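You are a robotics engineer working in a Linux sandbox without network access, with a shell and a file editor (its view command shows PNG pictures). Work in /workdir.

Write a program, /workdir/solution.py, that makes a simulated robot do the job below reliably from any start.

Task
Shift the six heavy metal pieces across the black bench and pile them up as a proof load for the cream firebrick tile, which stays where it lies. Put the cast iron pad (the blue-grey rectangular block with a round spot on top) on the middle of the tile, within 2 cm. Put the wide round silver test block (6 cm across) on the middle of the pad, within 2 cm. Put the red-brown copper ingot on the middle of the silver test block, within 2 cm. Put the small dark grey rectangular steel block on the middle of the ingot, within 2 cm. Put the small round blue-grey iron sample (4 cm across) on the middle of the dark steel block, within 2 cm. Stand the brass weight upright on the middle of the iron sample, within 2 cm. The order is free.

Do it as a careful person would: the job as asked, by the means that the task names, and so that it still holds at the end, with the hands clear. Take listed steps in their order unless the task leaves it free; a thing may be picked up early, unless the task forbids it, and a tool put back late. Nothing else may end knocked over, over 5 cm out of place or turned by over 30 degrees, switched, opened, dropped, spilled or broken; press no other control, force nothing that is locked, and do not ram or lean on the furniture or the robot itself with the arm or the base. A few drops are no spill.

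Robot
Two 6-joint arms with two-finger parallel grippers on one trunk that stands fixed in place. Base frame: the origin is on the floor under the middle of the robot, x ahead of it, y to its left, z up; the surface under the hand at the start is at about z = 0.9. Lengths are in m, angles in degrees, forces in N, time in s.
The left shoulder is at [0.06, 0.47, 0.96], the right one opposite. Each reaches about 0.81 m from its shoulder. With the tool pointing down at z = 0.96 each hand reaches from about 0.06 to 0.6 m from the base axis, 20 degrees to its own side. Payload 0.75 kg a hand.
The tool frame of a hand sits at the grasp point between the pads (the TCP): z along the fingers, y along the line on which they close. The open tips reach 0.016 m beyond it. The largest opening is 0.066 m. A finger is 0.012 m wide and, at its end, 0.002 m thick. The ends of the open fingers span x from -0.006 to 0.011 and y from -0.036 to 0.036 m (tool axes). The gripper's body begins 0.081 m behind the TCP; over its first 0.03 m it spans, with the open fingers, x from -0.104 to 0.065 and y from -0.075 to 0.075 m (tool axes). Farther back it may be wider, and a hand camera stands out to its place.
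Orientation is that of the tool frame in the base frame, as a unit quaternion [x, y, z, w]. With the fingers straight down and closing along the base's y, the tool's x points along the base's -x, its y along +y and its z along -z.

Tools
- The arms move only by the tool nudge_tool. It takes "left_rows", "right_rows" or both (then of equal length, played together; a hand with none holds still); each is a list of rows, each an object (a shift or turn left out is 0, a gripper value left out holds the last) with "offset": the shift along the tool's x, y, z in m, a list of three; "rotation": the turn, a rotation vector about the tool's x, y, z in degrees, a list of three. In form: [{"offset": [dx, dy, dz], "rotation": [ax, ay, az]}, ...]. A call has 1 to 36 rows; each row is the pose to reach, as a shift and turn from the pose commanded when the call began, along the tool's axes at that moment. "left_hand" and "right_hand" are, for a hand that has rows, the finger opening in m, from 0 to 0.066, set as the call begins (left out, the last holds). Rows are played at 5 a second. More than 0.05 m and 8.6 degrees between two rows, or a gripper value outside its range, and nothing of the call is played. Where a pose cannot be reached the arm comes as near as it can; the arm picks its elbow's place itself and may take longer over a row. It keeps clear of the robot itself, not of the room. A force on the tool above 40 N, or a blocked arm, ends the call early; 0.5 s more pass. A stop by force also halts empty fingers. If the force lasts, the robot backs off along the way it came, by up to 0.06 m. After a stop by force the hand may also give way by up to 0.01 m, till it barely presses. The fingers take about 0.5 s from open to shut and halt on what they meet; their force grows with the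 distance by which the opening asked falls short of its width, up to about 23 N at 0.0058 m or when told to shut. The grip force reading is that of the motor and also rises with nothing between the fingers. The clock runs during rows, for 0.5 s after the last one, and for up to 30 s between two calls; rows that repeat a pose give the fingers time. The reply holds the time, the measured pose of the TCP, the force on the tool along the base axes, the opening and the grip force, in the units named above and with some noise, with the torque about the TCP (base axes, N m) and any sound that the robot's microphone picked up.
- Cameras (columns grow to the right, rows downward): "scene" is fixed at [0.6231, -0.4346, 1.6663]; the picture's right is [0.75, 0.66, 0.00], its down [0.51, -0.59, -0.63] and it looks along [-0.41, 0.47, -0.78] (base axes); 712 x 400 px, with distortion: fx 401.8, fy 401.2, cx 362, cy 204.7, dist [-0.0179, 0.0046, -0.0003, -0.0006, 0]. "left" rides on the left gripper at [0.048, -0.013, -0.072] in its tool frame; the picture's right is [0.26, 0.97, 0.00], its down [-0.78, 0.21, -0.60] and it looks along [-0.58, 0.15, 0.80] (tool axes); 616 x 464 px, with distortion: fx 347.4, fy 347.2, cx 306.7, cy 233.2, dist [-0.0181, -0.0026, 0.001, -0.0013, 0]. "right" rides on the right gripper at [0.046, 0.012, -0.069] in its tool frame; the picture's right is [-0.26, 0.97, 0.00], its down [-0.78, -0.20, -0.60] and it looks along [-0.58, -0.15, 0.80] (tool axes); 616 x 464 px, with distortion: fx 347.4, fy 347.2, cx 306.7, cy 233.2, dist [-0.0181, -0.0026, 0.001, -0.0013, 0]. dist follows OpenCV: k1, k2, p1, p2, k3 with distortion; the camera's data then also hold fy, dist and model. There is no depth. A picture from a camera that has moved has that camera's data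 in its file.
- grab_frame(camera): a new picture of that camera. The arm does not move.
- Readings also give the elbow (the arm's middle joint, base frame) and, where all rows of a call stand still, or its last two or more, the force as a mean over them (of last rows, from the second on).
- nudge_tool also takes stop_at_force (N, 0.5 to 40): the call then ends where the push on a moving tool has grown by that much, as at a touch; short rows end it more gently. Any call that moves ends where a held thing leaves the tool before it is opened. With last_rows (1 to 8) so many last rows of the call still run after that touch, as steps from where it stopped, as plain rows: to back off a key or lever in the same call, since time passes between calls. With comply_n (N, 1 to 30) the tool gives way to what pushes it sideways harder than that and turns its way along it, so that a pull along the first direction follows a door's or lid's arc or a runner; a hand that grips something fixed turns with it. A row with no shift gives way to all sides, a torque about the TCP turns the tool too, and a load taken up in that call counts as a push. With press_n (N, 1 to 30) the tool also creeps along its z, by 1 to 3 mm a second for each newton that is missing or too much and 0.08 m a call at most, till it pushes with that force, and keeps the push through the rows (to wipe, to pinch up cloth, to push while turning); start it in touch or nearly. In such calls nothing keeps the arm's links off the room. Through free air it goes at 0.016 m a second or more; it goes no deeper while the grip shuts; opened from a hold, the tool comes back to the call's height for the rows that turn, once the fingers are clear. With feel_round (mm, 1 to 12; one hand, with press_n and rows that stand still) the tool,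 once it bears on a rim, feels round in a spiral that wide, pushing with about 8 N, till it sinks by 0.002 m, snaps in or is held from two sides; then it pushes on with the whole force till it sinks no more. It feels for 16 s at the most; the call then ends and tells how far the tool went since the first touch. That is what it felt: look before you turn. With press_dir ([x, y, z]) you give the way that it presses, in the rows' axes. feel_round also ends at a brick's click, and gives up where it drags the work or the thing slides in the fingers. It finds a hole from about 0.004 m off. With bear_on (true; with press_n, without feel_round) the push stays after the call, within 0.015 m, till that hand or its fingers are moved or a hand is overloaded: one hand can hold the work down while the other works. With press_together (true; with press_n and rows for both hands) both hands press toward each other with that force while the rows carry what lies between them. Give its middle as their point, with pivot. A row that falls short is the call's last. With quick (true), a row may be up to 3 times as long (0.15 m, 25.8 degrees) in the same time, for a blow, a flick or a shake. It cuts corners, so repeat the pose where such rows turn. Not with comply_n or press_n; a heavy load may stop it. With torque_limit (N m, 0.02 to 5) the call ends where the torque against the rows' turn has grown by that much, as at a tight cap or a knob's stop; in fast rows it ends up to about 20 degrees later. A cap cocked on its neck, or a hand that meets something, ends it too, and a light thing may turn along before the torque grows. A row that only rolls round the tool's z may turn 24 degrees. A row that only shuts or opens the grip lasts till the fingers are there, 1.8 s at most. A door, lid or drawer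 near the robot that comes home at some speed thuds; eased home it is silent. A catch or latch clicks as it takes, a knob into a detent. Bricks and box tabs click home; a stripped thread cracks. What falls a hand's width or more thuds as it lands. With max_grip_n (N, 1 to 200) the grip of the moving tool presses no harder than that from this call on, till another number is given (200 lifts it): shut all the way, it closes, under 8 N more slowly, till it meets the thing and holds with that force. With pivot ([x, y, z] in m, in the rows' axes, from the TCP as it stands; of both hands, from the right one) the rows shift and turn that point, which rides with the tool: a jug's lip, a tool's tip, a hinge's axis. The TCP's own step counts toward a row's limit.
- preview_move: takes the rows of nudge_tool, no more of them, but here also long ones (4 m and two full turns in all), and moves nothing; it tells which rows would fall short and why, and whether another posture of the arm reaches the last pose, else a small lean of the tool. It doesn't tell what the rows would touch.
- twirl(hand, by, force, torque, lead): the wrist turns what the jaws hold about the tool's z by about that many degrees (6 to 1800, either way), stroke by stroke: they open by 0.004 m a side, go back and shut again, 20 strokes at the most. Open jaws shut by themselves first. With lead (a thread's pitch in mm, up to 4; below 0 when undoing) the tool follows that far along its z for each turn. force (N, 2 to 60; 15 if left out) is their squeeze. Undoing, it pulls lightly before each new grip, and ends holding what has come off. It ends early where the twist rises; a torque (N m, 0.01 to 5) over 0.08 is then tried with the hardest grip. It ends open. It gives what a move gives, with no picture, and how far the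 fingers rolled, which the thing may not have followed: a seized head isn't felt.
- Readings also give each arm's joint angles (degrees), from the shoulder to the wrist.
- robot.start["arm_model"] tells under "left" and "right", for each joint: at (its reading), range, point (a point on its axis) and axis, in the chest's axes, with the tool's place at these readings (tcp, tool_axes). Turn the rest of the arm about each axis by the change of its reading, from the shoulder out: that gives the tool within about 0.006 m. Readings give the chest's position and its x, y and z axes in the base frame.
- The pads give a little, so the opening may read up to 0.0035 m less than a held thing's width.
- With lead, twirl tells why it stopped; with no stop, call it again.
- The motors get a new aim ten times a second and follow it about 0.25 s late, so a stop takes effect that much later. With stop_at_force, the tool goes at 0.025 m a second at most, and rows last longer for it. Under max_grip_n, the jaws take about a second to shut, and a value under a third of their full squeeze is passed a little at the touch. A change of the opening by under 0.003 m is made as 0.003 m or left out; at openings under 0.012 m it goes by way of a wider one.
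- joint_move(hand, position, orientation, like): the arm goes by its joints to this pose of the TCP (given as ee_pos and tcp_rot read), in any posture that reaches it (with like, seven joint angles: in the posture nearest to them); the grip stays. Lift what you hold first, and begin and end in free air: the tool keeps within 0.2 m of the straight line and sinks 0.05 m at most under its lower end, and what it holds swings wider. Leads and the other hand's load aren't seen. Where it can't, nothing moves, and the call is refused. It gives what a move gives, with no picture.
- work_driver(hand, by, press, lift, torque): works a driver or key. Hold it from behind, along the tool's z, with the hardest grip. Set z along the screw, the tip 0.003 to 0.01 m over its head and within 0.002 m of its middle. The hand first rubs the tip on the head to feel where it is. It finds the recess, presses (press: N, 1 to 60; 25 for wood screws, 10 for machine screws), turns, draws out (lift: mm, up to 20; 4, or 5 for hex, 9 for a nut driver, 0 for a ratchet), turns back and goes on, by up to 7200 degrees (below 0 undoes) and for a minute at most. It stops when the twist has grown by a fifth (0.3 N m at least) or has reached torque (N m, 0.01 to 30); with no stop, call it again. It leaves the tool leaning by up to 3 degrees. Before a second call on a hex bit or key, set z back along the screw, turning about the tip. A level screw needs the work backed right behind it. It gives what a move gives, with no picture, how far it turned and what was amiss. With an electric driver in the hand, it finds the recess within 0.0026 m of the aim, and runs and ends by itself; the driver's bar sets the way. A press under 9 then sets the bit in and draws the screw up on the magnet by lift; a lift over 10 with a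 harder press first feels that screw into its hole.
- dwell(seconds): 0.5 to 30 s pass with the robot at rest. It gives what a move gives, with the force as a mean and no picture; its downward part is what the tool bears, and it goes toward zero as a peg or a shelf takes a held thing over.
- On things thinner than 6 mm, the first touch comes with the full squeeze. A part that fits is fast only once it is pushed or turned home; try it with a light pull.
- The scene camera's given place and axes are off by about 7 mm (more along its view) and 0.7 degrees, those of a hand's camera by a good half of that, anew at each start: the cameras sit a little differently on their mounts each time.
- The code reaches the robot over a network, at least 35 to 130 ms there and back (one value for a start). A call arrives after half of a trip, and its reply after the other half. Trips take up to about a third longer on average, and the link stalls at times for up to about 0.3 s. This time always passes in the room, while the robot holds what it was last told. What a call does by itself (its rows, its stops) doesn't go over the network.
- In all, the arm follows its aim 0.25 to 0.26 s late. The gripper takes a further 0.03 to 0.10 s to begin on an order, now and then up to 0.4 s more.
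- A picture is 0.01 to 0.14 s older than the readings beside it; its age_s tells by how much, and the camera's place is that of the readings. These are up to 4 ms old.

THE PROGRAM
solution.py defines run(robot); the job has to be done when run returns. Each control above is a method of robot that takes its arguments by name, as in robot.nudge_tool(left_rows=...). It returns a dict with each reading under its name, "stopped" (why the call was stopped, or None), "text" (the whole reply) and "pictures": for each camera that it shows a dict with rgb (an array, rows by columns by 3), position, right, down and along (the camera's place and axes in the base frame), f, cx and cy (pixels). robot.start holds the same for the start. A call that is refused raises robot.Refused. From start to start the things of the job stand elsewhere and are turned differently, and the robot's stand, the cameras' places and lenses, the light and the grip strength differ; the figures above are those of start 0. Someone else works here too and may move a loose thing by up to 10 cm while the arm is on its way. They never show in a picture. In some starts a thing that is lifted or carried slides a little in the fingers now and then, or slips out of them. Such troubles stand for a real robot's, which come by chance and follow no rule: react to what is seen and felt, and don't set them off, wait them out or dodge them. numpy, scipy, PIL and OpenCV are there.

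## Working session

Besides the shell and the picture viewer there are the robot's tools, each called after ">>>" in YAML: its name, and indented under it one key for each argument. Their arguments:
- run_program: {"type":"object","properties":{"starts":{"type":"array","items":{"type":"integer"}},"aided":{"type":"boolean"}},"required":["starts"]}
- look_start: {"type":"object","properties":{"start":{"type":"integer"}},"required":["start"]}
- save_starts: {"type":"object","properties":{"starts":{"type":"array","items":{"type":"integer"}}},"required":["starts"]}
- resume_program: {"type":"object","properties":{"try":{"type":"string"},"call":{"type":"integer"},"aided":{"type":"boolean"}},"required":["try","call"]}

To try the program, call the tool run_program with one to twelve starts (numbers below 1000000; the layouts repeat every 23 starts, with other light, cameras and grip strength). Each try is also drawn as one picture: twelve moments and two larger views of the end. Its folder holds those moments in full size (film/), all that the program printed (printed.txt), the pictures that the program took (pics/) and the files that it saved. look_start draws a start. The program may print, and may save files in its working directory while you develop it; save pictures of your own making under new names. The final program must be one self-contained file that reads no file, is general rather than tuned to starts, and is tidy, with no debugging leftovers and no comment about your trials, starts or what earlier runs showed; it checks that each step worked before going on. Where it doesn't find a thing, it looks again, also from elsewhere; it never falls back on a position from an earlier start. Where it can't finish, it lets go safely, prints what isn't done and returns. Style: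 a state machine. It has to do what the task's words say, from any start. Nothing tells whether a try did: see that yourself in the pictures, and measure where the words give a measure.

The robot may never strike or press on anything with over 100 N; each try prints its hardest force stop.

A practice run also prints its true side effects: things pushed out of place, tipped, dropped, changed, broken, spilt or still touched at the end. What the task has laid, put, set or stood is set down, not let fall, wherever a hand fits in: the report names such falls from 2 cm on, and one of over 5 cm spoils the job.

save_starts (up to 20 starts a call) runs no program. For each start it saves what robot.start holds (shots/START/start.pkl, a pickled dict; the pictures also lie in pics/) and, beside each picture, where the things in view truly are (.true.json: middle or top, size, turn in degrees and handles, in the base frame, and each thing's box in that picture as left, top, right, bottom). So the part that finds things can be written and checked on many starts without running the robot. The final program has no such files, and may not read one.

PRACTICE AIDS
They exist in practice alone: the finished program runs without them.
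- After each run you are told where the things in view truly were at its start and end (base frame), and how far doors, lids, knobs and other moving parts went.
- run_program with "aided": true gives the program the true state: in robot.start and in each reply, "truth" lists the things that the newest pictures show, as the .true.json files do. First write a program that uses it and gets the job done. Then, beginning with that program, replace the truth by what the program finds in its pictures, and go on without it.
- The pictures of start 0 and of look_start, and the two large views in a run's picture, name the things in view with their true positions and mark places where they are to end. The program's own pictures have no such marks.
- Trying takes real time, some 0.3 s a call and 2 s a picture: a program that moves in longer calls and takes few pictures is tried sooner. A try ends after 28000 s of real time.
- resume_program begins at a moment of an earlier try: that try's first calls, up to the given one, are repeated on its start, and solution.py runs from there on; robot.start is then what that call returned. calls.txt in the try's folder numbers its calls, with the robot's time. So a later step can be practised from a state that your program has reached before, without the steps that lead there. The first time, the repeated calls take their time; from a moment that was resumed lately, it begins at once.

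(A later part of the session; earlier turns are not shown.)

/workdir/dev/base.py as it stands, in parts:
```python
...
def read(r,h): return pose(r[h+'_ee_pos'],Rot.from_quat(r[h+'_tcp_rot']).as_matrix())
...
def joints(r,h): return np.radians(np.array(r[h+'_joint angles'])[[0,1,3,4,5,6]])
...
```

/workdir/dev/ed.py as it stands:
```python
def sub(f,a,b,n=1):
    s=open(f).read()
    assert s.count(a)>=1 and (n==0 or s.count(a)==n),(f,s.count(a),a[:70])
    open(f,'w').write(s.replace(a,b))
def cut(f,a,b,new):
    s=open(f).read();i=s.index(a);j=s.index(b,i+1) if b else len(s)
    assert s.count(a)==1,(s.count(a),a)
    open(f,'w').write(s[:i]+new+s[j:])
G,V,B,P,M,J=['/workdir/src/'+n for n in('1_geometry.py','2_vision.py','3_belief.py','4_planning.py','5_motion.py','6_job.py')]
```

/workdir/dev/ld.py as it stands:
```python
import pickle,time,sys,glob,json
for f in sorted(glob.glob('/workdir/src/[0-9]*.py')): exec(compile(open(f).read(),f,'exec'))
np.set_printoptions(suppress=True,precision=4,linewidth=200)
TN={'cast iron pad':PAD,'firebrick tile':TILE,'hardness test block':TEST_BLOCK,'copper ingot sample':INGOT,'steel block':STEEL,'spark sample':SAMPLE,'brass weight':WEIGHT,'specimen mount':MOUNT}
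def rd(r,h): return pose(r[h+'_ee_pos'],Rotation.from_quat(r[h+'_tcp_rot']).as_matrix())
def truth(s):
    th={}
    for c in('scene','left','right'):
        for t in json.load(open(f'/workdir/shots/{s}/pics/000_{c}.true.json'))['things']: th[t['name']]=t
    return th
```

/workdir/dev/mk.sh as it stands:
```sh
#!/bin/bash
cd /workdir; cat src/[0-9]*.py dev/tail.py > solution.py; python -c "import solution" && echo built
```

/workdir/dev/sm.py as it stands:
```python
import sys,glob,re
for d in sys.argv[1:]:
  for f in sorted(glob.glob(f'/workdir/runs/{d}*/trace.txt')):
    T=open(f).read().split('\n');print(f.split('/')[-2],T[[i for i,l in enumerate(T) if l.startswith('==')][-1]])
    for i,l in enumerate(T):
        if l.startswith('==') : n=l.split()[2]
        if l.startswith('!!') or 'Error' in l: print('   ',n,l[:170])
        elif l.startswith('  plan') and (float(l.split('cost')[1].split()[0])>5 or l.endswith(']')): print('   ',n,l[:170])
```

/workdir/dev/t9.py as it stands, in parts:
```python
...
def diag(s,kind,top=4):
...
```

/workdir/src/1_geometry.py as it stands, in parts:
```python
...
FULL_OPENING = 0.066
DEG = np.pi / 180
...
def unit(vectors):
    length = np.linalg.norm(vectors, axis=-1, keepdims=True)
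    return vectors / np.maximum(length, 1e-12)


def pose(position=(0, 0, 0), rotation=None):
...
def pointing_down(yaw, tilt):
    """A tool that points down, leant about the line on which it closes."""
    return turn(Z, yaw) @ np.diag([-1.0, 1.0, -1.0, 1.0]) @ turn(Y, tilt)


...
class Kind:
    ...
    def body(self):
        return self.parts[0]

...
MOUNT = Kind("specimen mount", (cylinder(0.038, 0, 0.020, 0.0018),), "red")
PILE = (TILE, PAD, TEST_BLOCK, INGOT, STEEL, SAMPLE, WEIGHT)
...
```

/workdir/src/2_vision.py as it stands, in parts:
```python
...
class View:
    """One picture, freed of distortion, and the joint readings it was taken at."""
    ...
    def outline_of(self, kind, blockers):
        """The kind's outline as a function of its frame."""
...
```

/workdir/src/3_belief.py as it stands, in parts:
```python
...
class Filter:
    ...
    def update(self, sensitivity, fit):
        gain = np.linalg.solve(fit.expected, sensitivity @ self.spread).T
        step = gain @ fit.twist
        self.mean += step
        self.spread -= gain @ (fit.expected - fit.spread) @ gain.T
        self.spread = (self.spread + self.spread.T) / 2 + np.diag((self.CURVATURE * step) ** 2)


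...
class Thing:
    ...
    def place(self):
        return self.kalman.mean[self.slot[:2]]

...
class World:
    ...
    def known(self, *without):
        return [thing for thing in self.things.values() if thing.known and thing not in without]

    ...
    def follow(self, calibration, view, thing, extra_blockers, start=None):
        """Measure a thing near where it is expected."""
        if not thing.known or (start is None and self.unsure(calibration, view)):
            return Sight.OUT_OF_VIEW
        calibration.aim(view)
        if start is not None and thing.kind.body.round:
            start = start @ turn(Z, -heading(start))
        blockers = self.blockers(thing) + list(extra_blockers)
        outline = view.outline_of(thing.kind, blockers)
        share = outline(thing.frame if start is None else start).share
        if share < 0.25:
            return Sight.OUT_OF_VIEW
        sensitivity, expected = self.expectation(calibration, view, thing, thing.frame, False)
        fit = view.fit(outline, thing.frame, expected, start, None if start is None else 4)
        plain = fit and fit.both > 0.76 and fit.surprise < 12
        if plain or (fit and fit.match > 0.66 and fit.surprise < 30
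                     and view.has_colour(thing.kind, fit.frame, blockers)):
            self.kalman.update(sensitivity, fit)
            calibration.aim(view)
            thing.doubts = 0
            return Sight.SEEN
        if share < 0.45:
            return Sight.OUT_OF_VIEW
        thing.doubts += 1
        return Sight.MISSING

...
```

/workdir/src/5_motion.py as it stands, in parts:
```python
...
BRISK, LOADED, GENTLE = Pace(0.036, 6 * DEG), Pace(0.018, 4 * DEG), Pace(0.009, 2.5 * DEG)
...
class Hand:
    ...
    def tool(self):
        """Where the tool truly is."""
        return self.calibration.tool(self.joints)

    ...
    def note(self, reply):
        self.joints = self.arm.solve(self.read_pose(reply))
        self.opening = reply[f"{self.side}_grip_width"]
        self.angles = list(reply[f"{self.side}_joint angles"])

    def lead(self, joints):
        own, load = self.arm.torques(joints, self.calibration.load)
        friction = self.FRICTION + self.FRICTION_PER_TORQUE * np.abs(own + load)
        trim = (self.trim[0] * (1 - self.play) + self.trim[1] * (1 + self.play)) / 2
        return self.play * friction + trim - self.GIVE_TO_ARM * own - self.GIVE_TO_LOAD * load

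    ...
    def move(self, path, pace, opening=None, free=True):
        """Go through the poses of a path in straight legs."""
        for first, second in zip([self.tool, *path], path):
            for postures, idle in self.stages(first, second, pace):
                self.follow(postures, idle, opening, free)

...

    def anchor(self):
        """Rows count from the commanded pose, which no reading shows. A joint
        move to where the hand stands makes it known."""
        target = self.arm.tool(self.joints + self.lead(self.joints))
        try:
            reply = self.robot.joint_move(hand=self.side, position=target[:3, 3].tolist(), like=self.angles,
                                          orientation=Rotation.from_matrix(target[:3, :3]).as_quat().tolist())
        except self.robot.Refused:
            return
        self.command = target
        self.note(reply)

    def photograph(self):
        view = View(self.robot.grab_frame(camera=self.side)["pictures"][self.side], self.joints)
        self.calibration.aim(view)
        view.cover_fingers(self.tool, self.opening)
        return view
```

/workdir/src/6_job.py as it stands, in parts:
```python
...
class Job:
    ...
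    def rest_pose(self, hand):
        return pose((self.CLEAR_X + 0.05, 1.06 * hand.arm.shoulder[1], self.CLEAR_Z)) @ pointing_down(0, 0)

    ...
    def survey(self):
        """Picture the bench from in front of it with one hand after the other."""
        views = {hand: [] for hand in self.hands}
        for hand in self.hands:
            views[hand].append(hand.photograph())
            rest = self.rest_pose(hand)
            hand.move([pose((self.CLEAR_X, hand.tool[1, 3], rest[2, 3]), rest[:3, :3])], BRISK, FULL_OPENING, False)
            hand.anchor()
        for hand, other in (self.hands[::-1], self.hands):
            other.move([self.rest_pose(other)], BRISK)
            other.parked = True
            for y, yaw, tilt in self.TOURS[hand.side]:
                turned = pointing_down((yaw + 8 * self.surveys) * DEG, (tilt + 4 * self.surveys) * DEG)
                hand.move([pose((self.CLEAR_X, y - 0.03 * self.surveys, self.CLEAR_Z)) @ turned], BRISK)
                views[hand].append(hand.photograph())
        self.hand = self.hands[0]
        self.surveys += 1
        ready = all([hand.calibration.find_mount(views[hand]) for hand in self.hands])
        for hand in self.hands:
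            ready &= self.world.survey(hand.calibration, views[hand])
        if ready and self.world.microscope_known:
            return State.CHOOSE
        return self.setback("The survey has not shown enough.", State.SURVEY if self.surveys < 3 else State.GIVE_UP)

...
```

```bash
cd /workdir; python dev/sm.py 018; cat dev/miss.py; cat dev/miss2.py; cat dev/rp.py
```

```text
018_start11 == finish #325 t=580
    #1 !! A move has ended early: the pose is out of reach
    #95   plan cast iron pad right cost 8.0 yaw -90 tilt -0 imb 0.0 open 58 stroke [ 0.  0. 30.] to firebrick tile
    #173   plan steel block left cost 6.2 yaw 8 tilt 40 imb 4.6 open 66 stroke [-15.6  15.6   0. ] to [400.2 167.8]
    #188   plan steel block left cost 4.6 yaw 8 tilt 30 imb 1.4 open 66 stroke [ 0.  0. 30.] to [376.3  34. ]
    #239   plan iron sample left cost 1.2 yaw -165 tilt -20 imb 0.0 open 60 stroke [ 0.  0. 30.] to [375.4   3.1]
018_start12 == finish #249 t=451
    #99   plan silver test block left cost 6.3 yaw 165 tilt -20 imb 0.0 open 66 stroke [-10.5   2.8  30. ] to cast iron pad
    #146   plan steel block left cost 7.2 yaw -12 tilt 40 imb 1.4 open 66 stroke [-31.8 -31.8   0. ] to [322.6 180.9]
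    #205   plan brass weight right cost 4.4 yaw 60 tilt 60 imb 0.0 open 58 stroke [-56.6 -56.6   0. ] to [507.3 -30.8]
018_start14 == finish #234 t=418
    #63   plan cast iron pad right cost 8.3 yaw 90 tilt 20 imb 2.8 open 58 stroke [ -0. -45.   0.] to [ 392.9 -127.4]
    #124 !! The copper ingot does not show where it is expected.
    #155   plan steel block left cost 5.5 yaw 154 tilt -30 imb 0.0 open 48 stroke [-15.5   7.7  30. ] to copper ingot
018_start20 == finish #384 t=765
    #97   plan silver test block left cost 9.2 yaw -30 tilt 40 imb 0.0 open 66 stroke [ 0.  0. 30.] to cast iron pad
    #125   plan copper ingot right cost 10.5 yaw 88 tilt 50 imb 0.0 open 54 stroke [-56.6  56.6   0. ] to [ 553.3 -156.3]
    #125 !! The copper ingot does not show where it is expected.
    #163   plan copper ingot right cost 11.3 yaw 89 tilt 60 imb 0.0 open 54 stroke [-56.6  56.6   0. ] to [ 553.8 -155.8]
    #163 !! The copper ingot does not show where it is expected.
    #196   plan copper ingot right cost 13.7 yaw 89 tilt 60 imb 0.0 open 54 stroke [-56.6  56.6   0. ] to [ 554.  -155.8]
    #254   plan steel block left cost 0.6 yaw -169 tilt -10 imb 0.0 open 54 stroke [ 0.  0. 30.] to [370.2  72.2]
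    #254 !! The steel block does not show where it is expected.
    #267   plan steel block left cost 0.2 yaw -169 tilt -10 imb 0.0 open 54 stroke [ 0.  0. 30.] to [370.4  72.4]
    #267 !! The steel block does not show where it is expected.
    #279   plan steel block left cost 7.0 yaw -169 tilt -40 imb 0.0 open 54 stroke [ 0.  0. 30.] to copper ingot
    #337   plan brass weight right cost 1.9 yaw 60 tilt 60 imb 0.0 open 58 stroke [-56.6 -56.6   0. ] to [526.1 -91.2]
018_start21 == finish #361 t=780
    #113   plan copper ingot right cost 2.6 yaw 89 tilt 50 imb 0.0 open 54 stroke [-80.   0.   0.] to [ 507.7 -236.3]
    #161   plan steel block left cost 4.9 yaw 177 tilt -20 imb 1.4 open 54 stroke [-10.9   0.7  30. ] to [417.2  75.3]
    #185   plan steel block right cost 9.7 yaw 75 tilt 40 imb 0.0 open 62 stroke [ -6.7 -24.3  30. ] to copper ingot
    #185 !! The steel block does not show where it is expected.
    #195   plan steel block left cost 1.9 yaw 164 tilt -40 imb 4.6 open 54 stroke [-31.8  31.8   0. ] to [406.4  44. ]
    #210   plan steel block left cost 0.1 yaw 164 tilt -20 imb 0.0 open 54 stroke [ 0. 22.  0.] to [406.7  65.5]
    #222   plan steel block left cost 0.1 yaw 164 tilt -20 imb 0.0 open 54 stroke [ 0. 22.  0.] to [405.3  83.5]
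    #233   plan steel block right cost 5.4 yaw 74 tilt 40 imb 0.0 open 66 stroke [ 0.  0. 30.] to copper ingot
    #263   plan iron sample left cost 2.7 yaw -15 tilt 30 imb 0.0 open 60 stroke [-31.8 -31.8   0. ] to [418.9 151. ]
    #275   plan iron sample left cost 0.1 yaw -180 tilt -20 imb 0.0 open 60 stroke [ -0. -80.   0.] to [420.6  71.7]
    #320   plan brass weight right cost 1.4 yaw 45 tilt 60 imb 0.0 open 58 stroke [-56.6 -56.6   0. ] to [ 612.4 -235. ]
018_start22 == finish #288 t=541
    #81   plan silver test block left cost 7.5 yaw -0 tilt 50 imb 0.0 open 66 stroke [-31.8  31.8   0. ] to [423.8  56.5]
    #141   plan steel block right cost 11.1 yaw 56 tilt 50 imb 12.2 open 48 stroke [-45.   0.   0.] to [408.8 111.8]
    #141 !! The steel block does not show where it is expected.
    #156   plan steel block right cost 11.2 yaw 56 tilt 50 imb 12.2 open 48 stroke [-45.   0.   0.] to [408.9 111.8]
    #167   plan steel block right cost 5.4 yaw 55 tilt 50 imb 0.0 open 54 stroke [ 0.  0. 30.] to copper ingot
    #192   plan iron sample left cost 1.2 yaw 165 tilt -20 imb 0.0 open 60 stroke [ 0.  0. 30.] to [418.4  65.1]
# replay runs with their own code and list why things were called missing
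import sys,pickle,importlib.util,numpy as np,cv2,io,contextlib
np.set_printoptions(suppress=True,precision=2,linewidth=200)
out=[]
for d in sys.argv[2:]:
    sp=importlib.util.spec_from_file_location('S',d+'/solution.py');S=importlib.util.module_from_spec(sp);sys.modules['S']=S;sp.loader.exec_module(S)
    L=pickle.load(open(d+'/log.pkl','rb'))
    class End(BaseException):pass
    class R:
        class Refused(Exception):pass
        def __init__(s):s.start=L[0][2];s.i=0
        def __getattr__(s,n):
            def f(**k):
                s.i+=1
                if s.i>=min(len(L),260) or L[s.i][0]!=n:raise End
                if isinstance(L[s.i][2],str):raise s.Refused(L[s.i][2])
                return L[s.i][2]
            return f
    r=R();f0=S.World.follow
    def follow(self,cal,view,thing,extra,start=None):
        s=f0(self,cal,view,thing,extra,start)
        if s is S.Sight.MISSING and start is None and r.i>32:
            out.append(dict(run=d.split('/')[-1],i=r.i,kind=thing.kind.name,view={k:v for k,v in view.__dict__.items() if k!='edge_list'},frame=thing.frame,blockers=self.blockers(thing)+list(extra),expected=self.expectation(cal,view,thing,thing.frame,False)[1]))
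        return s
    S.World.follow=follow
    try:
        with contextlib.redirect_stdout(io.StringIO()): S.Job(r).run()
    except End:pass
pickle.dump(out,open(sys.argv[1],'wb'));print(len(out))
exec(open('/workdir/dev/ld.py').read());np.set_printoptions(precision=2)
K={k.name:k for k in PILE+(MOUNT,)};ims=[]
for c in sum([pickle.load(open(f,'rb')) for f in sys.argv[1:]],[]):
    v=View.__new__(View);v.__dict__.update(c['view']);v.edge_list=None;k=K[c['kind']]
    ol=v.outline_of(k,c['blockers']);fit=v.fit(ol,c['frame'],c['expected']);fr=fit.frame if fit else c['frame']
    col=v.top_colours(k,fr,c['blockers']);s=''
    if col is not None:
        m=np.median(col,0);s='rg %.2f bg %.2f lv %.0f even %.2f n %d'%(np.log(m[0]/m[1]),np.log(m[2]/m[1]),m.mean(),(np.linalg.norm(col-m,axis=1)<0.33*np.linalg.norm(m)).mean(),len(col))
    print(len(ims),c['run'][2:],c['i'],k.name[:12],'share %.2f'%ol(c['frame']).share,'nofit' if not fit else 'top %.2f con %.2f sur %.0f'%(fit.top_match,fit.contour_match,fit.surprise),v.has_colour(k,fr,c['blockers']),s)
    im=np.clip(v.image[...,::-1],0,255).astype(np.uint8).copy();px=v.pixels(ol(fr).points);cx,cy=px.mean(0) if len(px) else (300,200);R=max(30,1.4*np.abs(px-[cx,cy]).max()) if len(px) else 100
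    M=np.array([[80/R,0,80-cx*80/R],[0,80/R,80-cy*80/R]]);im=cv2.warpAffine(im,M,(160,160))
    for p in px@M[:,:2].T+M[:,2]: im[int(np.clip(p[1],0,159)),int(np.clip(p[0],0,159))]=(0,255,0)
    cv2.putText(im,str(len(ims)),(2,14),0,.5,(0,255,255),1);ims.append(im)
while len(ims)%8: ims.append(0*ims[0])
cv2.imwrite('/workdir/dev/m1.png',np.vstack([np.hstack(ims[i:i+8]) for i in range(0,len(ims),8)]))
# replay a log through the current sources
exec(open('/workdir/dev/ld.py').read());exec(open('/workdir/dev/tail.py').read())
class End(BaseException): pass
class Fake:
    class Refused(Exception): pass
    def __init__(s,L,upto=10**9): s.L=L;s.i=0;s.start=L[0][2];s.upto=upto
    def __getattr__(s,n):
        def f(**k):
            s.i+=1
            if s.i>=min(len(s.L),s.upto) or s.L[s.i][0]!=n: raise End(s.i)
            if isinstance(s.L[s.i][2],str): raise s.Refused(s.L[s.i][2])
            return s.L[s.i][2]
        return f
def replay(d,upto=10**9):
    L=pickle.load(open(d+'/log.pkl','rb'));job=Job(Rec(Fake(L,upto)))
    try: job.run()
    except End as e: D('replay ends at',e)
    return job,L
if __name__=='__main__':
    instrument();job,L=replay(sys.argv[1]);pickle.dump(LAG,open(sys.argv[1]+'/lag.pkl','wb'));print('\n'.join(TRACE[-int(sys.argv[2]):]))
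```

```bash
cd /workdir; export OMP_NUM_THREADS=1 OPENBLAS_NUM_THREADS=1; grep -B6 -A8 "does not show" runs/018_start20/trace.txt | cut -c1-150 | head -70; grep -B4 -A3 "does not show" runs/018_start{14,21,22}/trace.txt -h | cut -c1-150; sed -n 1,6p runs/018_start11/trace.txt | cut -c1-200; python - <<'E'
import pickle
L=pickle.load(open('runs/018_start11/log.pkl','rb'))
for i in range(0,8):
    r=L[i][2]
    for k in r:
        if 'reach' in k: print(i,L[i][0],k,r[k])
print(L[0][2]['left_ee_pos'],L[0][2]['right_ee_pos'],L[0][2]['left_joint angles'],L[0][2]['right_joint angles'])
E
```

```text
  move r 1 to [ 609.5 -241.8  943.3] miss [ 1.7 -0.4  3.4] ang 0.7
  move r 1 to [ 609.5 -241.8  943.3] miss [-2.   0.7 -3.9] ang 0.8
  move r 1 to [ 609.5 -241.8  943.3] miss [ 0.1  0.6 -2.8] ang 0.3
  move r 1 to [ 610.2 -216.6  922.2] miss [ 2.  -1.5 -0.2] ang 0.3
  look#145 copi:M braw:S0.6 
  move r 1 to [ 608.2 -270.6  967.2] miss [1.8 0.1 3.5] ang 0.4
!! The copper ingot does not show where it is expected.
== choose #149 t=250
== search #149 t=250
  move r 4 to [ 579.8 -248.7 1035.2] miss [-0.8 -0.  -0.8] ang 0.2
  look#162 copi:S2.4 
== choose #163 t=282
  plan copper ingot right cost 11.3 yaw 89 tilt 60 imb 0.0 open 54 stroke [-56.6  56.6   0. ] to [ 553.8 -155.8]
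== approach #163 t=282
  move r 4 to [ 609.2 -278.5  963.2] miss [-0.9  1.7  0.9] ang 0.5
--
  move r 1 to [ 609.9 -240.8  941.5] miss [-0.3  1.1  0.7] ang 0.2
  look#174 copi:S1.2 braw:S1.2 
  move r 1 to [ 610.  -240.7  941.5] miss [-0.6 -0.1 -1. ] ang 0.2
  move r 1 to [ 610.5 -217.7  928.2] miss [-0.8 -1.5 -1.8] ang 0.3
  look#180 copi:M braw:S0.3 
  move r 1 to [ 609.2 -278.5  963.2] miss [ 0.3 -0.9 -1.7] ang 0.2
!! The copper ingot does not show where it is expected.
== choose #184 t=325
== search #184 t=325
  move r 4 to [ 580.1 -248.6 1035.2] miss [2.2 0.7 0.2] ang 0.4
  look#195 copi:S2.1 
== choose #196 t=353
  plan copper ingot right cost 13.7 yaw 89 tilt 60 imb 0.0 open 54 stroke [-56.6  56.6   0. ] to [ 554.  -155.8]
== approach #196 t=353
  move r 4 to [ 609.6 -278.4  963.2] miss [0.4 0.5 1.8] ang 0.4
--
  move l 1 to [333.6 112.7 948.1] miss [0.1 1.4 0. ] ang 0.1
  look#259 steb:S1.3 
  move l 1 to [333.7 112.7 948.1] miss [ 0.4  0.3 -0. ] ang 0.3
  move l 1 to [338.6 113.7 919.9] miss [ 1.7  0.4 -0.6] ang 0.1
  look#262 steb:M 
  move l 1 to [326.5 111.2 988.9] miss [ 0.  -0.1  0.9] ang 0.2
!! The steel block does not show where it is expected.
== choose #264 t=505
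== search #264 t=505
  move l 1 to [ 320.   143.2 1035.7] miss [0.8 0.6 0.2] ang 0.4
  look#266 firt:S1.6 casp:S1.5 silb:S1.5 copi:S1.5 steb:S1.4 iros:S1.4 braw:S2.0 
== choose #267 t=513
  plan steel block left cost 0.2 yaw -169 tilt -10 imb 0.0 open 54 stroke [ 0.  0. 30.] to [370.4  72.4]
== approach #267 t=513
  move l 1 to [326.7 111.5 988.9] miss [ 0.1  0.2 -1.2] ang 0.2
--
  move l 1 to [333.8 112.9 948.1] miss [ 0.3  0.9 -1.3] ang 0.3
  look#271 steb:S1.2 
  move l 1 to [333.9 112.9 948.1] miss [-0.3  0.5 -0.3] ang 0.2
  move l 1 to [338.8 113.9 919.9] miss [ 0.5 -1.2  1.7] ang 0.2
  look#274 steb:M 
  move l 1 to [326.7 111.5 988.9] miss [-1.7 -1.2  1.7] ang 0.3
!! The steel block does not show where it is expected.
== choose #276 t=539
== search #276 t=539
  move l 1 to [ 320.2  143.4 1035.7] miss [ 0.5 -0.9 -0.8] ang 0.2
  look#278 firt:S1.5 casp:S1.4 silb:S1.4 copi:S1.4 steb:S1.3 iros:S1.4 braw:S2.0 
== choose #279 t=546
  plan steel block left cost 7.0 yaw -169 tilt -40 imb 0.0 open 54 stroke [ 0.  0. 30.] to copper ingot
== approach #279 t=546
  move l 1 to [291.5 104.9 970.7] miss [-0.1  0.9  1.4] ang 0.4
  look#128 copi:S0.8 
  move r 1 to [ 480.7 -226.5  945.1] miss [0.7 1.1 0.1] ang 0.3
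  look#130 copi:M 
  move r 1 to [ 480.5 -234.3  988.9] miss [-0.7  0.1 -1.4] ang 0.1
!! The copper ingot does not show where it is expected.
== choose #132 t=230
== search #132 t=230
  move r 1 to [ 451.2 -195.2 1023.2] miss [-0.3 -0.7 -1.3] ang 0.4
--
  look#189 steb:S3.3 iros:S3.6 spem:S3.8 
  move r 1 to [412.   51.9 947.8] miss [-1.5  0.2 -1.1] ang 0.4
  look#191 steb:M iros:S1.0 spem:S1.1 
  move r 1 to [404.9  28.1 976.5] miss [-0.2 -0.5  0.5] ang 0.1
!! The steel block does not show where it is expected.
== choose #193 t=371
== search #193 t=371
  move r 1 to [ 380.5  -30.9 1055.7] miss [ 1.4  0.1 -0.8] ang 0.3
--
  move r 1 to [435.1  84.1 946.3] miss [ 0.1 -1.  -0.7] ang 0.2
  move r 1 to [441.4  93.4 922.2] miss [-0.3 -0.   0.8] ang 0.2
  look#151 steb:M 
  move r 1 to [424.7  68.9 985.7] miss [-0.3  0.3 -0.6] ang 0.2
!! The steel block does not show where it is expected.
== choose #153 t=266
== search #153 t=266
  move r 2 to [ 358.8  -20.6 1107.6] miss [-0.3  1.9  2.1] ang 0.4
== survey #1 t=0
  move r 1 to [ 195.  -206.7 1160. ] miss [ 0.7  1.4 -4.8] ang 1.0
!! A move has ended early: the pose is out of reach
== recover #15 t=24
== survey #16 t=25
  move r 1 to [ 195.  -209.2 1160. ] miss [-0.6 -1.4  0.7] ang 0.2
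[0.2889, 0.0329, 1.1068] [0.2871, -0.2067, 1.111] [62.3, 43.7, 0.0, 11.6, 0.1, 125.7, 62.2] [49.2, -1.1, 0.0, 81.6, 0.1, 100.1, 49.0]
```

```bash
cd /workdir; export OMP_NUM_THREADS=1 OPENBLAS_NUM_THREADS=1; ls runs/018_start20 | head; sed -i 's/min(len(L),260)/len(L)/' dev/miss.py; (python dev/miss.py /tmp/m1.pkl runs/018_start20 runs/018_start14 & python dev/miss.py /tmp/m2.pkl runs/018_start21 runs/018_start22; wait); python dev/miss2.py /tmp/m1.pkl /tmp/m2.pkl; python - <<'E'
import pickle
L=pickle.load(open('runs/018_start11/log.pkl','rb'))
for i in range(0,17):
    r=L[i][2]
    if isinstance(r,dict) and L[i][0]!='grab_frame': print(i,L[i][0],list(L[i][1])[:1],r['left_ee_pos'],r['left_joint angles'],[ (k,r[k]) for k in r if 'reach' in k])
E
```

```text
calls.txt
film
film.png
lag.pkl
log.pkl
pics
printed.txt
snaps.pkl
solution.py
trace.txt
11
4
0 8_start20 68 copper ingot share 1.00 top 0.71 con 0.48 sur 6 False rg 0.26 bg -0.51 lv 63 even 0.43 n 58
1 8_start20 68 brass weight share 1.00 top 0.59 con 0.55 sur 0 True rg 0.13 bg -0.56 lv 119 even 0.55 n 31
2 8_start20 68 brass weight share 1.00 top 0.59 con 0.54 sur 0 True rg 0.13 bg -0.56 lv 118 even 0.55 n 31
3 8_start20 145 copper ingot share 0.85 top 0.88 con 0.67 sur 21 False rg 0.13 bg -0.11 lv 146 even 0.94 n 54
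4 8_start20 180 copper ingot share 0.91 top 0.71 con 0.43 sur 6 False rg 0.01 bg -0.03 lv 160 even 0.86 n 57
5 8_start20 210 copper ingot share 0.90 top 0.81 con 0.38 sur 6 False rg 0.01 bg -0.02 lv 152 even 1.00 n 56
6 8_start20 262 steel block share 1.00 top 0.75 con 0.64 sur 1 False rg 0.00 bg -0.01 lv 176 even 0.60 n 42
7 8_start20 274 steel block share 0.91 top 0.75 con 0.68 sur 1 False rg 0.00 bg -0.01 lv 188 even 0.57 n 42
8 8_start14 130 copper ingot share 1.00 top 0.01 con 0.01 sur 1 False rg 0.03 bg -0.01 lv 70 even 1.00 n 58
9 8_start14 133 copper ingot share 1.00 top 0.15 con 0.03 sur 1 False rg 0.02 bg -0.02 lv 68 even 0.98 n 58
10 8_start14 154 silver test  share 0.47 top 0.55 con 0.55 sur 1 False rg -0.00 bg 0.00 lv 185 even 0.62 n 13
11 8_start21 129 silver test  share 0.49 top 0.65 con 0.52 sur 2 True rg -0.01 bg -0.00 lv 187 even 1.00 n 23
12 8_start21 191 steel block share 1.00 top 0.28 con 0.18 sur 2 True rg 0.01 bg 0.04 lv 71 even 0.81 n 42
13 8_start21 194 steel block share 1.00 top 0.08 con 0.05 sur 1 True rg -0.01 bg 0.03 lv 76 even 0.90 n 42
14 8_start22 151 steel block share 1.00 top 1.00 con 0.80 sur 49 True rg 0.02 bg -0.01 lv 121 even 1.00 n 42
0 start [] [0.2889, 0.0329, 1.1068] [62.3, 43.7, 0.0, 11.6, 0.1, 125.7, 62.2] []
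2 nudge_tool ['right_rows'] [0.2887, 0.0332, 1.1084] [62.3, 43.3, 0.0, 12.0, 0.1, 125.5, 62.2] []
3 joint_move ['hand'] [0.2887, 0.0332, 1.1085] [62.3, 43.3, 0.0, 11.9, 0.1, 125.5, 62.2] []
5 nudge_tool ['left_rows'] [0.2689, 0.0543, 1.1502] [63.3, 35.0, 0.0, 18.4, 0.1, 125.7, 63.0] []
6 nudge_tool ['left_rows'] [0.2689, 0.0337, 1.1219] [64.4, 38.0, 0.0, 19.4, 0.0, 122.8, 64.0] []
7 nudge_tool ['left_rows'] [0.2558, 0.0436, 1.1455] [65.4, 36.0, 0.0, 17.7, 0.0, 125.5, 65.2] []
8 nudge_tool ['left_rows'] [0.249, 0.0355, 1.1383] [66.5, 35.7, 0.0, 20.0, 0.0, 123.6, 66.4] []
9 nudge_tool ['left_rows'] [0.228, 0.0381, 1.1552] [68.8, 35.0, 0.0, 17.4, 0.0, 126.2, 68.8] []
10 nudge_tool ['left_rows'] [0.2243, 0.0365, 1.1499] [69.3, 34.7, 0.0, 19.1, -0.1, 125.8, 69.3] []
11 nudge_tool ['left_rows'] [0.2217, 0.0369, 1.153] [69.5, 34.7, 0.0, 18.4, 0.0, 126.2, 69.5] []
12 nudge_tool ['left_rows'] [0.217, 0.0394, 1.1551] [70.0, 34.0, 0.0, 19.3, 0.0, 126.5, 69.9] []
13 nudge_tool ['left_rows'] [0.2147, 0.0362, 1.1561] [70.4, 34.3, 0.0, 18.4, -0.1, 126.2, 70.4] []
14 nudge_tool ['left_rows'] [0.2099, 0.0425, 1.1609] [70.7, 31.8, 0.0, 21.9, 0.0, 125.6, 70.7] [('left hand out of reach, approached as far as the arm can', 'row 8 (row 8: joint 5 at its end (1 is at the shoulder); short by 0.012 m and 0.0 degrees)')]
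15 joint_move ['hand'] [0.2098, 0.0425, 1.1611] [70.7, 31.8, 0.0, 21.9, 0.0, 125.6, 70.7] []
```

View /workdir/dev/m1.png

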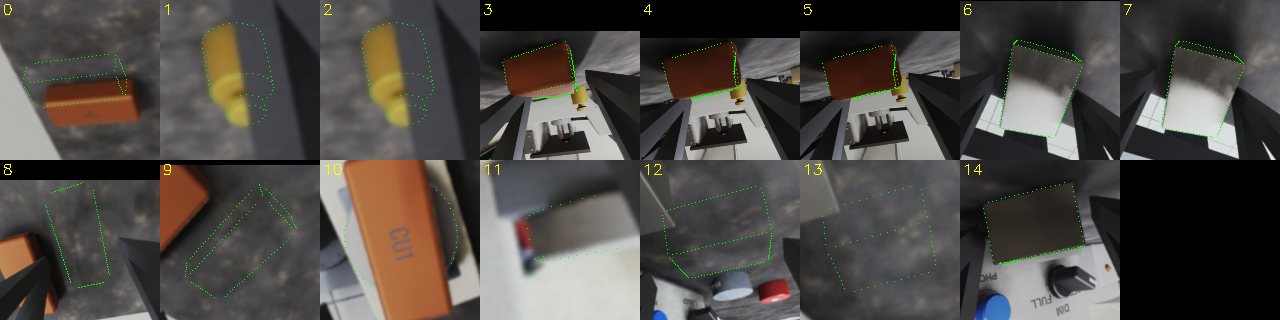

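```bash
cd /workdir; export OMP_NUM_THREADS=1 OPENBLAS_NUM_THREADS=1; python - <<'E'
exec(open('/workdir/dev/ld.py').read());np.set_printoptions(precision=2)
K={k.name:k for k in PILE+(MOUNT,)}
for n,c in enumerate(sum([pickle.load(open(f,'rb')) for f in('/tmp/m1.pkl','/tmp/m2.pkl')],[])):
    v=View.__new__(View);v.__dict__.update(c['view']);v.edge_list=None;k=K[c['kind']]
    fit=v.fit(v.outline_of(k,c['blockers']),c['frame'],c['expected']);d=v.eye-c['frame'][:3,3]-k.body.top*Z
    print(n,'elev %.0f'%(np.arcsin(unit(d)[2])/DEG),fit.twist*np.repeat([1000,1/DEG],3),np.sqrt(np.diag(c['expected']))*np.repeat([1000,1/DEG],3))
E
sed -n '/#141/,/#167/p' runs/018_start22/trace.txt | cut -c1-140
```

```text
0 elev 35 [-3.16 -1.51  2.6  -0.1  -0.54 -1.79] [2.31 1.31 1.88 1.22 1.22 2.07]
1 elev 31 [ 1.58 -0.28 -1.36 -0.03 -0.07  0.05] [ 4.47  1.4   3.31  0.55  0.57 25.61]
2 elev 32 [ 1.45 -0.29 -1.24 -0.02 -0.08  0.01] [ 4.45  1.38  3.28  0.55  0.55 25.54]
3 elev 5 [-1.85 -2.02  1.25 -0.87  0.98  3.66] [0.83 1.15 1.15 1.2  1.23 1.31]
4 elev 1 [-0.67 -0.57  0.45 -1.15  1.11  2.19] [0.8  1.12 1.1  1.2  1.22 1.27]
5 elev -1 [-0.43 -0.21  0.97  0.35  2.37  0.67] [0.76 1.08 1.03 1.2  1.21 1.25]
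6 elev 64 [ 0.63  0.28  0.88  0.18  0.15 -0.13] [0.97 0.93 1.44 0.61 0.59 0.61]
7 elev 62 [ 0.8   0.16  1.08  0.03  0.1  -0.13] [0.99 0.94 1.44 0.6  0.58 0.6 ]
8 elev 75 [-0.92  0.08 -1.06 -0.04 -0.12 -0.37] [1.08 1.14 1.54 1.22 1.23 1.29]
9 elev 57 [ 0.14 -0.23  0.93 -0.39 -0.04  1.03] [1.55 1.78 1.97 1.21 1.22 1.28]
10 elev 84 [-0.73 -0.31 -0.69  0.02 -0.07  0.02] [1.   0.97 1.66 0.72 0.73 2.69]
11 elev 3 [-0.11  0.65 -0.79 -0.7   0.32 -0.02] [1.   2.36 0.72 0.71 0.75 2.68]
12 elev 24 [-1.61  0.3   0.49  0.09  0.14 -0.37] [1.28 1.42 1.59 0.57 0.58 0.76]
13 elev 41 [-1.2   0.15 -0.73 -0.05 -0.04 -0.01] [1.43 1.85 1.97 0.56 0.56 0.77]
14 elev 3 [ 0.1   0.69 -1.84 -3.17  2.42 -0.23] [1.23 1.15 1.4  0.57 0.57 0.59]
== choose #141 t=234
  plan steel block right cost 11.1 yaw 56 tilt 50 imb 12.2 open 48 stroke [-45.   0.   0.] to [408.8 111.8]
== approach #141 t=234
  move r 2 to [424.7  68.9 985.7] miss [-0.3  0.1 -0. ] ang 0.5
  look#144 steb:S1.5 iros:S1.6 spem:S1.7 
  move r 1 to [435.   84.1 946.3] miss [ 0.5 -0.4 -1.5] ang 0.4
  look#146 steb:S0.4 
  move r 1 to [435.1  84.1 946.3] miss [ 1.5 -0.5  1. ] ang 0.2
  move r 1 to [435.1  84.1 946.3] miss [0.7 0.2 1.6] ang 0.3
  move r 1 to [435.1  84.1 946.3] miss [ 0.1 -1.  -0.7] ang 0.2
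  move r 1 to [441.4  93.4 922.2] miss [-0.3 -0.   0.8] ang 0.2
  look#151 steb:M 
  move r 1 to [424.7  68.9 985.7] miss [-0.3  0.3 -0.6] ang 0.2
!! The steel block does not show where it is expected.
== choose #153 t=266
== search #153 t=266
  move r 2 to [ 358.8  -20.6 1107.6] miss [-0.3  1.9  2.1] ang 0.4
  look#155 copi:S0.8 steb:S0.8 iros:S0.9 spem:S0.9 
== choose #156 t=270
  plan steel block right cost 11.2 yaw 56 tilt 50 imb 12.2 open 48 stroke [-45.   0.   0.] to [408.9 111.8]
== approach #156 t=270
  move r 1 to [424.8  69.  985.7] miss [ 0.2 -0.8 -0.3] ang 0.4
  look#157 steb:S1.1 iros:S1.2 spem:S1.2 
  move r 1 to [435.1  84.1 946.3] miss [-0.2 -1.2 -0.5] ang 0.4
  look#159 steb:S0.3 
  move r 1 to [441.4  93.4 922.2] miss [ 0.9 -0.4 -0.1] ang 0.3
  look#161 steb:S0.2 
== grip #162 t=284
  opening 0.0 -> 35.6 moved [0.5 0.9 0.1]
== drag #163 t=286
  move r 1 to [396.2  94.8 922.4] miss [-3.8  1.6 -0.4] ang 0.4
== release #164 t=290
  opening 48.4 -> 48.6 moved [-3.6  1.8 -0. ]
  move r 1 to [379.7  70.5 986.2] miss [-0.2  0.6  0.9] ang 0.5
  look#166 steb:S0.5 iros:S0.3 
== choose #167 t=295
```

```bash
cd /workdir; python - <<'E'
exec(open('dev/ed.py').read())
sub(B,'plain = fit and fit.both > 0.76 and fit.surprise < 12','plain = fit and fit.surprise < 12 and fit.both > 0.65 + fit.surprise / 100')
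sub(B,'''        if share < 0.45:
''','''        edge_on = unit(view.eye - np.r_[thing.place, thing.level + thing.kind.body.top])[2] < 0.2
        if share < 0.45 or edge_on:
''')
cut(M,'    def anchor(self):','    def photograph','''    def jump(self, command):
        """Go by the joints. Rows count from the commanded pose, which no reading
        shows; after this it is known."""
        try:
            reply = self.robot.joint_move(hand=self.side, position=command[:3, 3].tolist(), like=self.angles,
                                          orientation=Rotation.from_matrix(command[:3, :3]).as_quat().tolist())
        except self.robot.Refused:
            return
        self.command = command
        self.note(reply)

    def anchor(self):
        """Make the commanded pose known, staying in place."""
        self.jump(self.arm.tool(self.joints + self.lead(self.joints)))

''')
sub(J,'''            rest = self.rest_pose(hand)
            hand.move([pose((self.CLEAR_X, hand.tool[1, 3], rest[2, 3]), rest[:3, :3])], BRISK, FULL_OPENING, False)
            hand.anchor()
''','''            y = np.clip(hand.tool[1, 3], *(hand.arm.shoulder[1] + [-0.3, 0.3]))
            hand.jump(pose((self.CLEAR_X, y, self.CLEAR_Z)) @ pointing_down(0, 0))
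''')
sub(J,'other.move([self.rest_pose(other)], BRISK)','other.move([self.rest_pose(other)], BRISK, FULL_OPENING)')
sub(J,'self.CLEAR_Z)) @ turned], BRISK)','self.CLEAR_Z)) @ turned], BRISK, FULL_OPENING)')
E
bash dev/mk.sh; python - <<'E'
import pickle,numpy as np
for s in range(40):
    st=pickle.load(open(f'/workdir/shots/{s}/start.pkl','rb'));print(s,st['left_ee_pos'],st['right_ee_pos'],st['left_joint angles'][3],st['right_joint angles'][3]) if s<23 else 0
E
```

```text
built
0 [0.2657, 0.1173, 1.1105] [0.2761, -0.0897, 1.1103] 65.3 55.2
1 [0.3966, 0.4707, 1.1082] [0.2903, -0.2037, 1.1109] 84.7 80.6
2 [0.2805, 0.0749, 1.1094] [0.2967, -0.1927, 1.1116] 48.7 77.4
3 [0.2738, 0.0969, 1.1097] [0.3031, -0.7437, 1.0973] 58.1 79.1
4 [0.2617, 0.1252, 1.1107] [0.2625, -0.1243, 1.1105] 68.0 67.7
5 [0.277, 0.0875, 1.1095] [0.3103, -0.1712, 1.111] 54.3 70.8
6 [0.2786, 0.0812, 1.1096] [0.2995, -0.19, 1.1109] 51.6 76.5
7 [0.2598, 0.1292, 1.1106] [0.2765, -0.0882, 1.1092] 69.4 54.6
8 [0.3002, 0.4709, 1.158] [0.2813, -0.2166, 1.1472] 90.9 75.2
9 [0.2785, 0.0805, 1.1097] [0.2993, -0.1899, 1.1109] 51.4 76.5
10 [0.2794, 0.0765, 1.1093] [0.2596, -0.1301, 1.1109] 49.7 69.6
11 [0.2889, 0.0329, 1.1068] [0.2871, -0.2067, 1.111] 11.6 81.6
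12 [0.2937, 0.198, 1.1106] [0.2853, -0.0535, 1.1094] 79.0 37.2
13 [0.2954, 0.196, 1.1105] [0.2767, -0.0853, 1.1098] 78.4 53.5
14 [0.273, 0.0982, 1.1094] [0.2583, -0.1325, 1.11] 58.5 70.4
15 [0.2662, 0.1171, 1.1106] [0.3028, -0.1836, 1.1108] 65.3 74.7
16 [0.2698, 0.1069, 1.11] [0.2793, -0.0796, 1.1094] 61.8 51.0
17 [0.2771, 0.0865, 1.1102] [0.2585, -0.1322, 1.1107] 53.8 70.2
18 [0.283, 0.0641, 1.1092] [0.277, -0.2215, 1.1471] 43.3 76.8
19 [0.2719, 0.1014, 1.1094] [0.2904, -0.2023, 1.111] 59.9 80.2
20 [0.2646, 0.1197, 1.1104] [0.2764, -0.0878, 1.1094] 66.2 54.5
21 [0.2743, 0.0948, 1.1101] [0.3066, -0.1781, 1.1104] 57.1 73.0
22 [0.2625, 0.1241, 1.1107] [0.3143, -0.1636, 1.1108] 67.6 68.5
```

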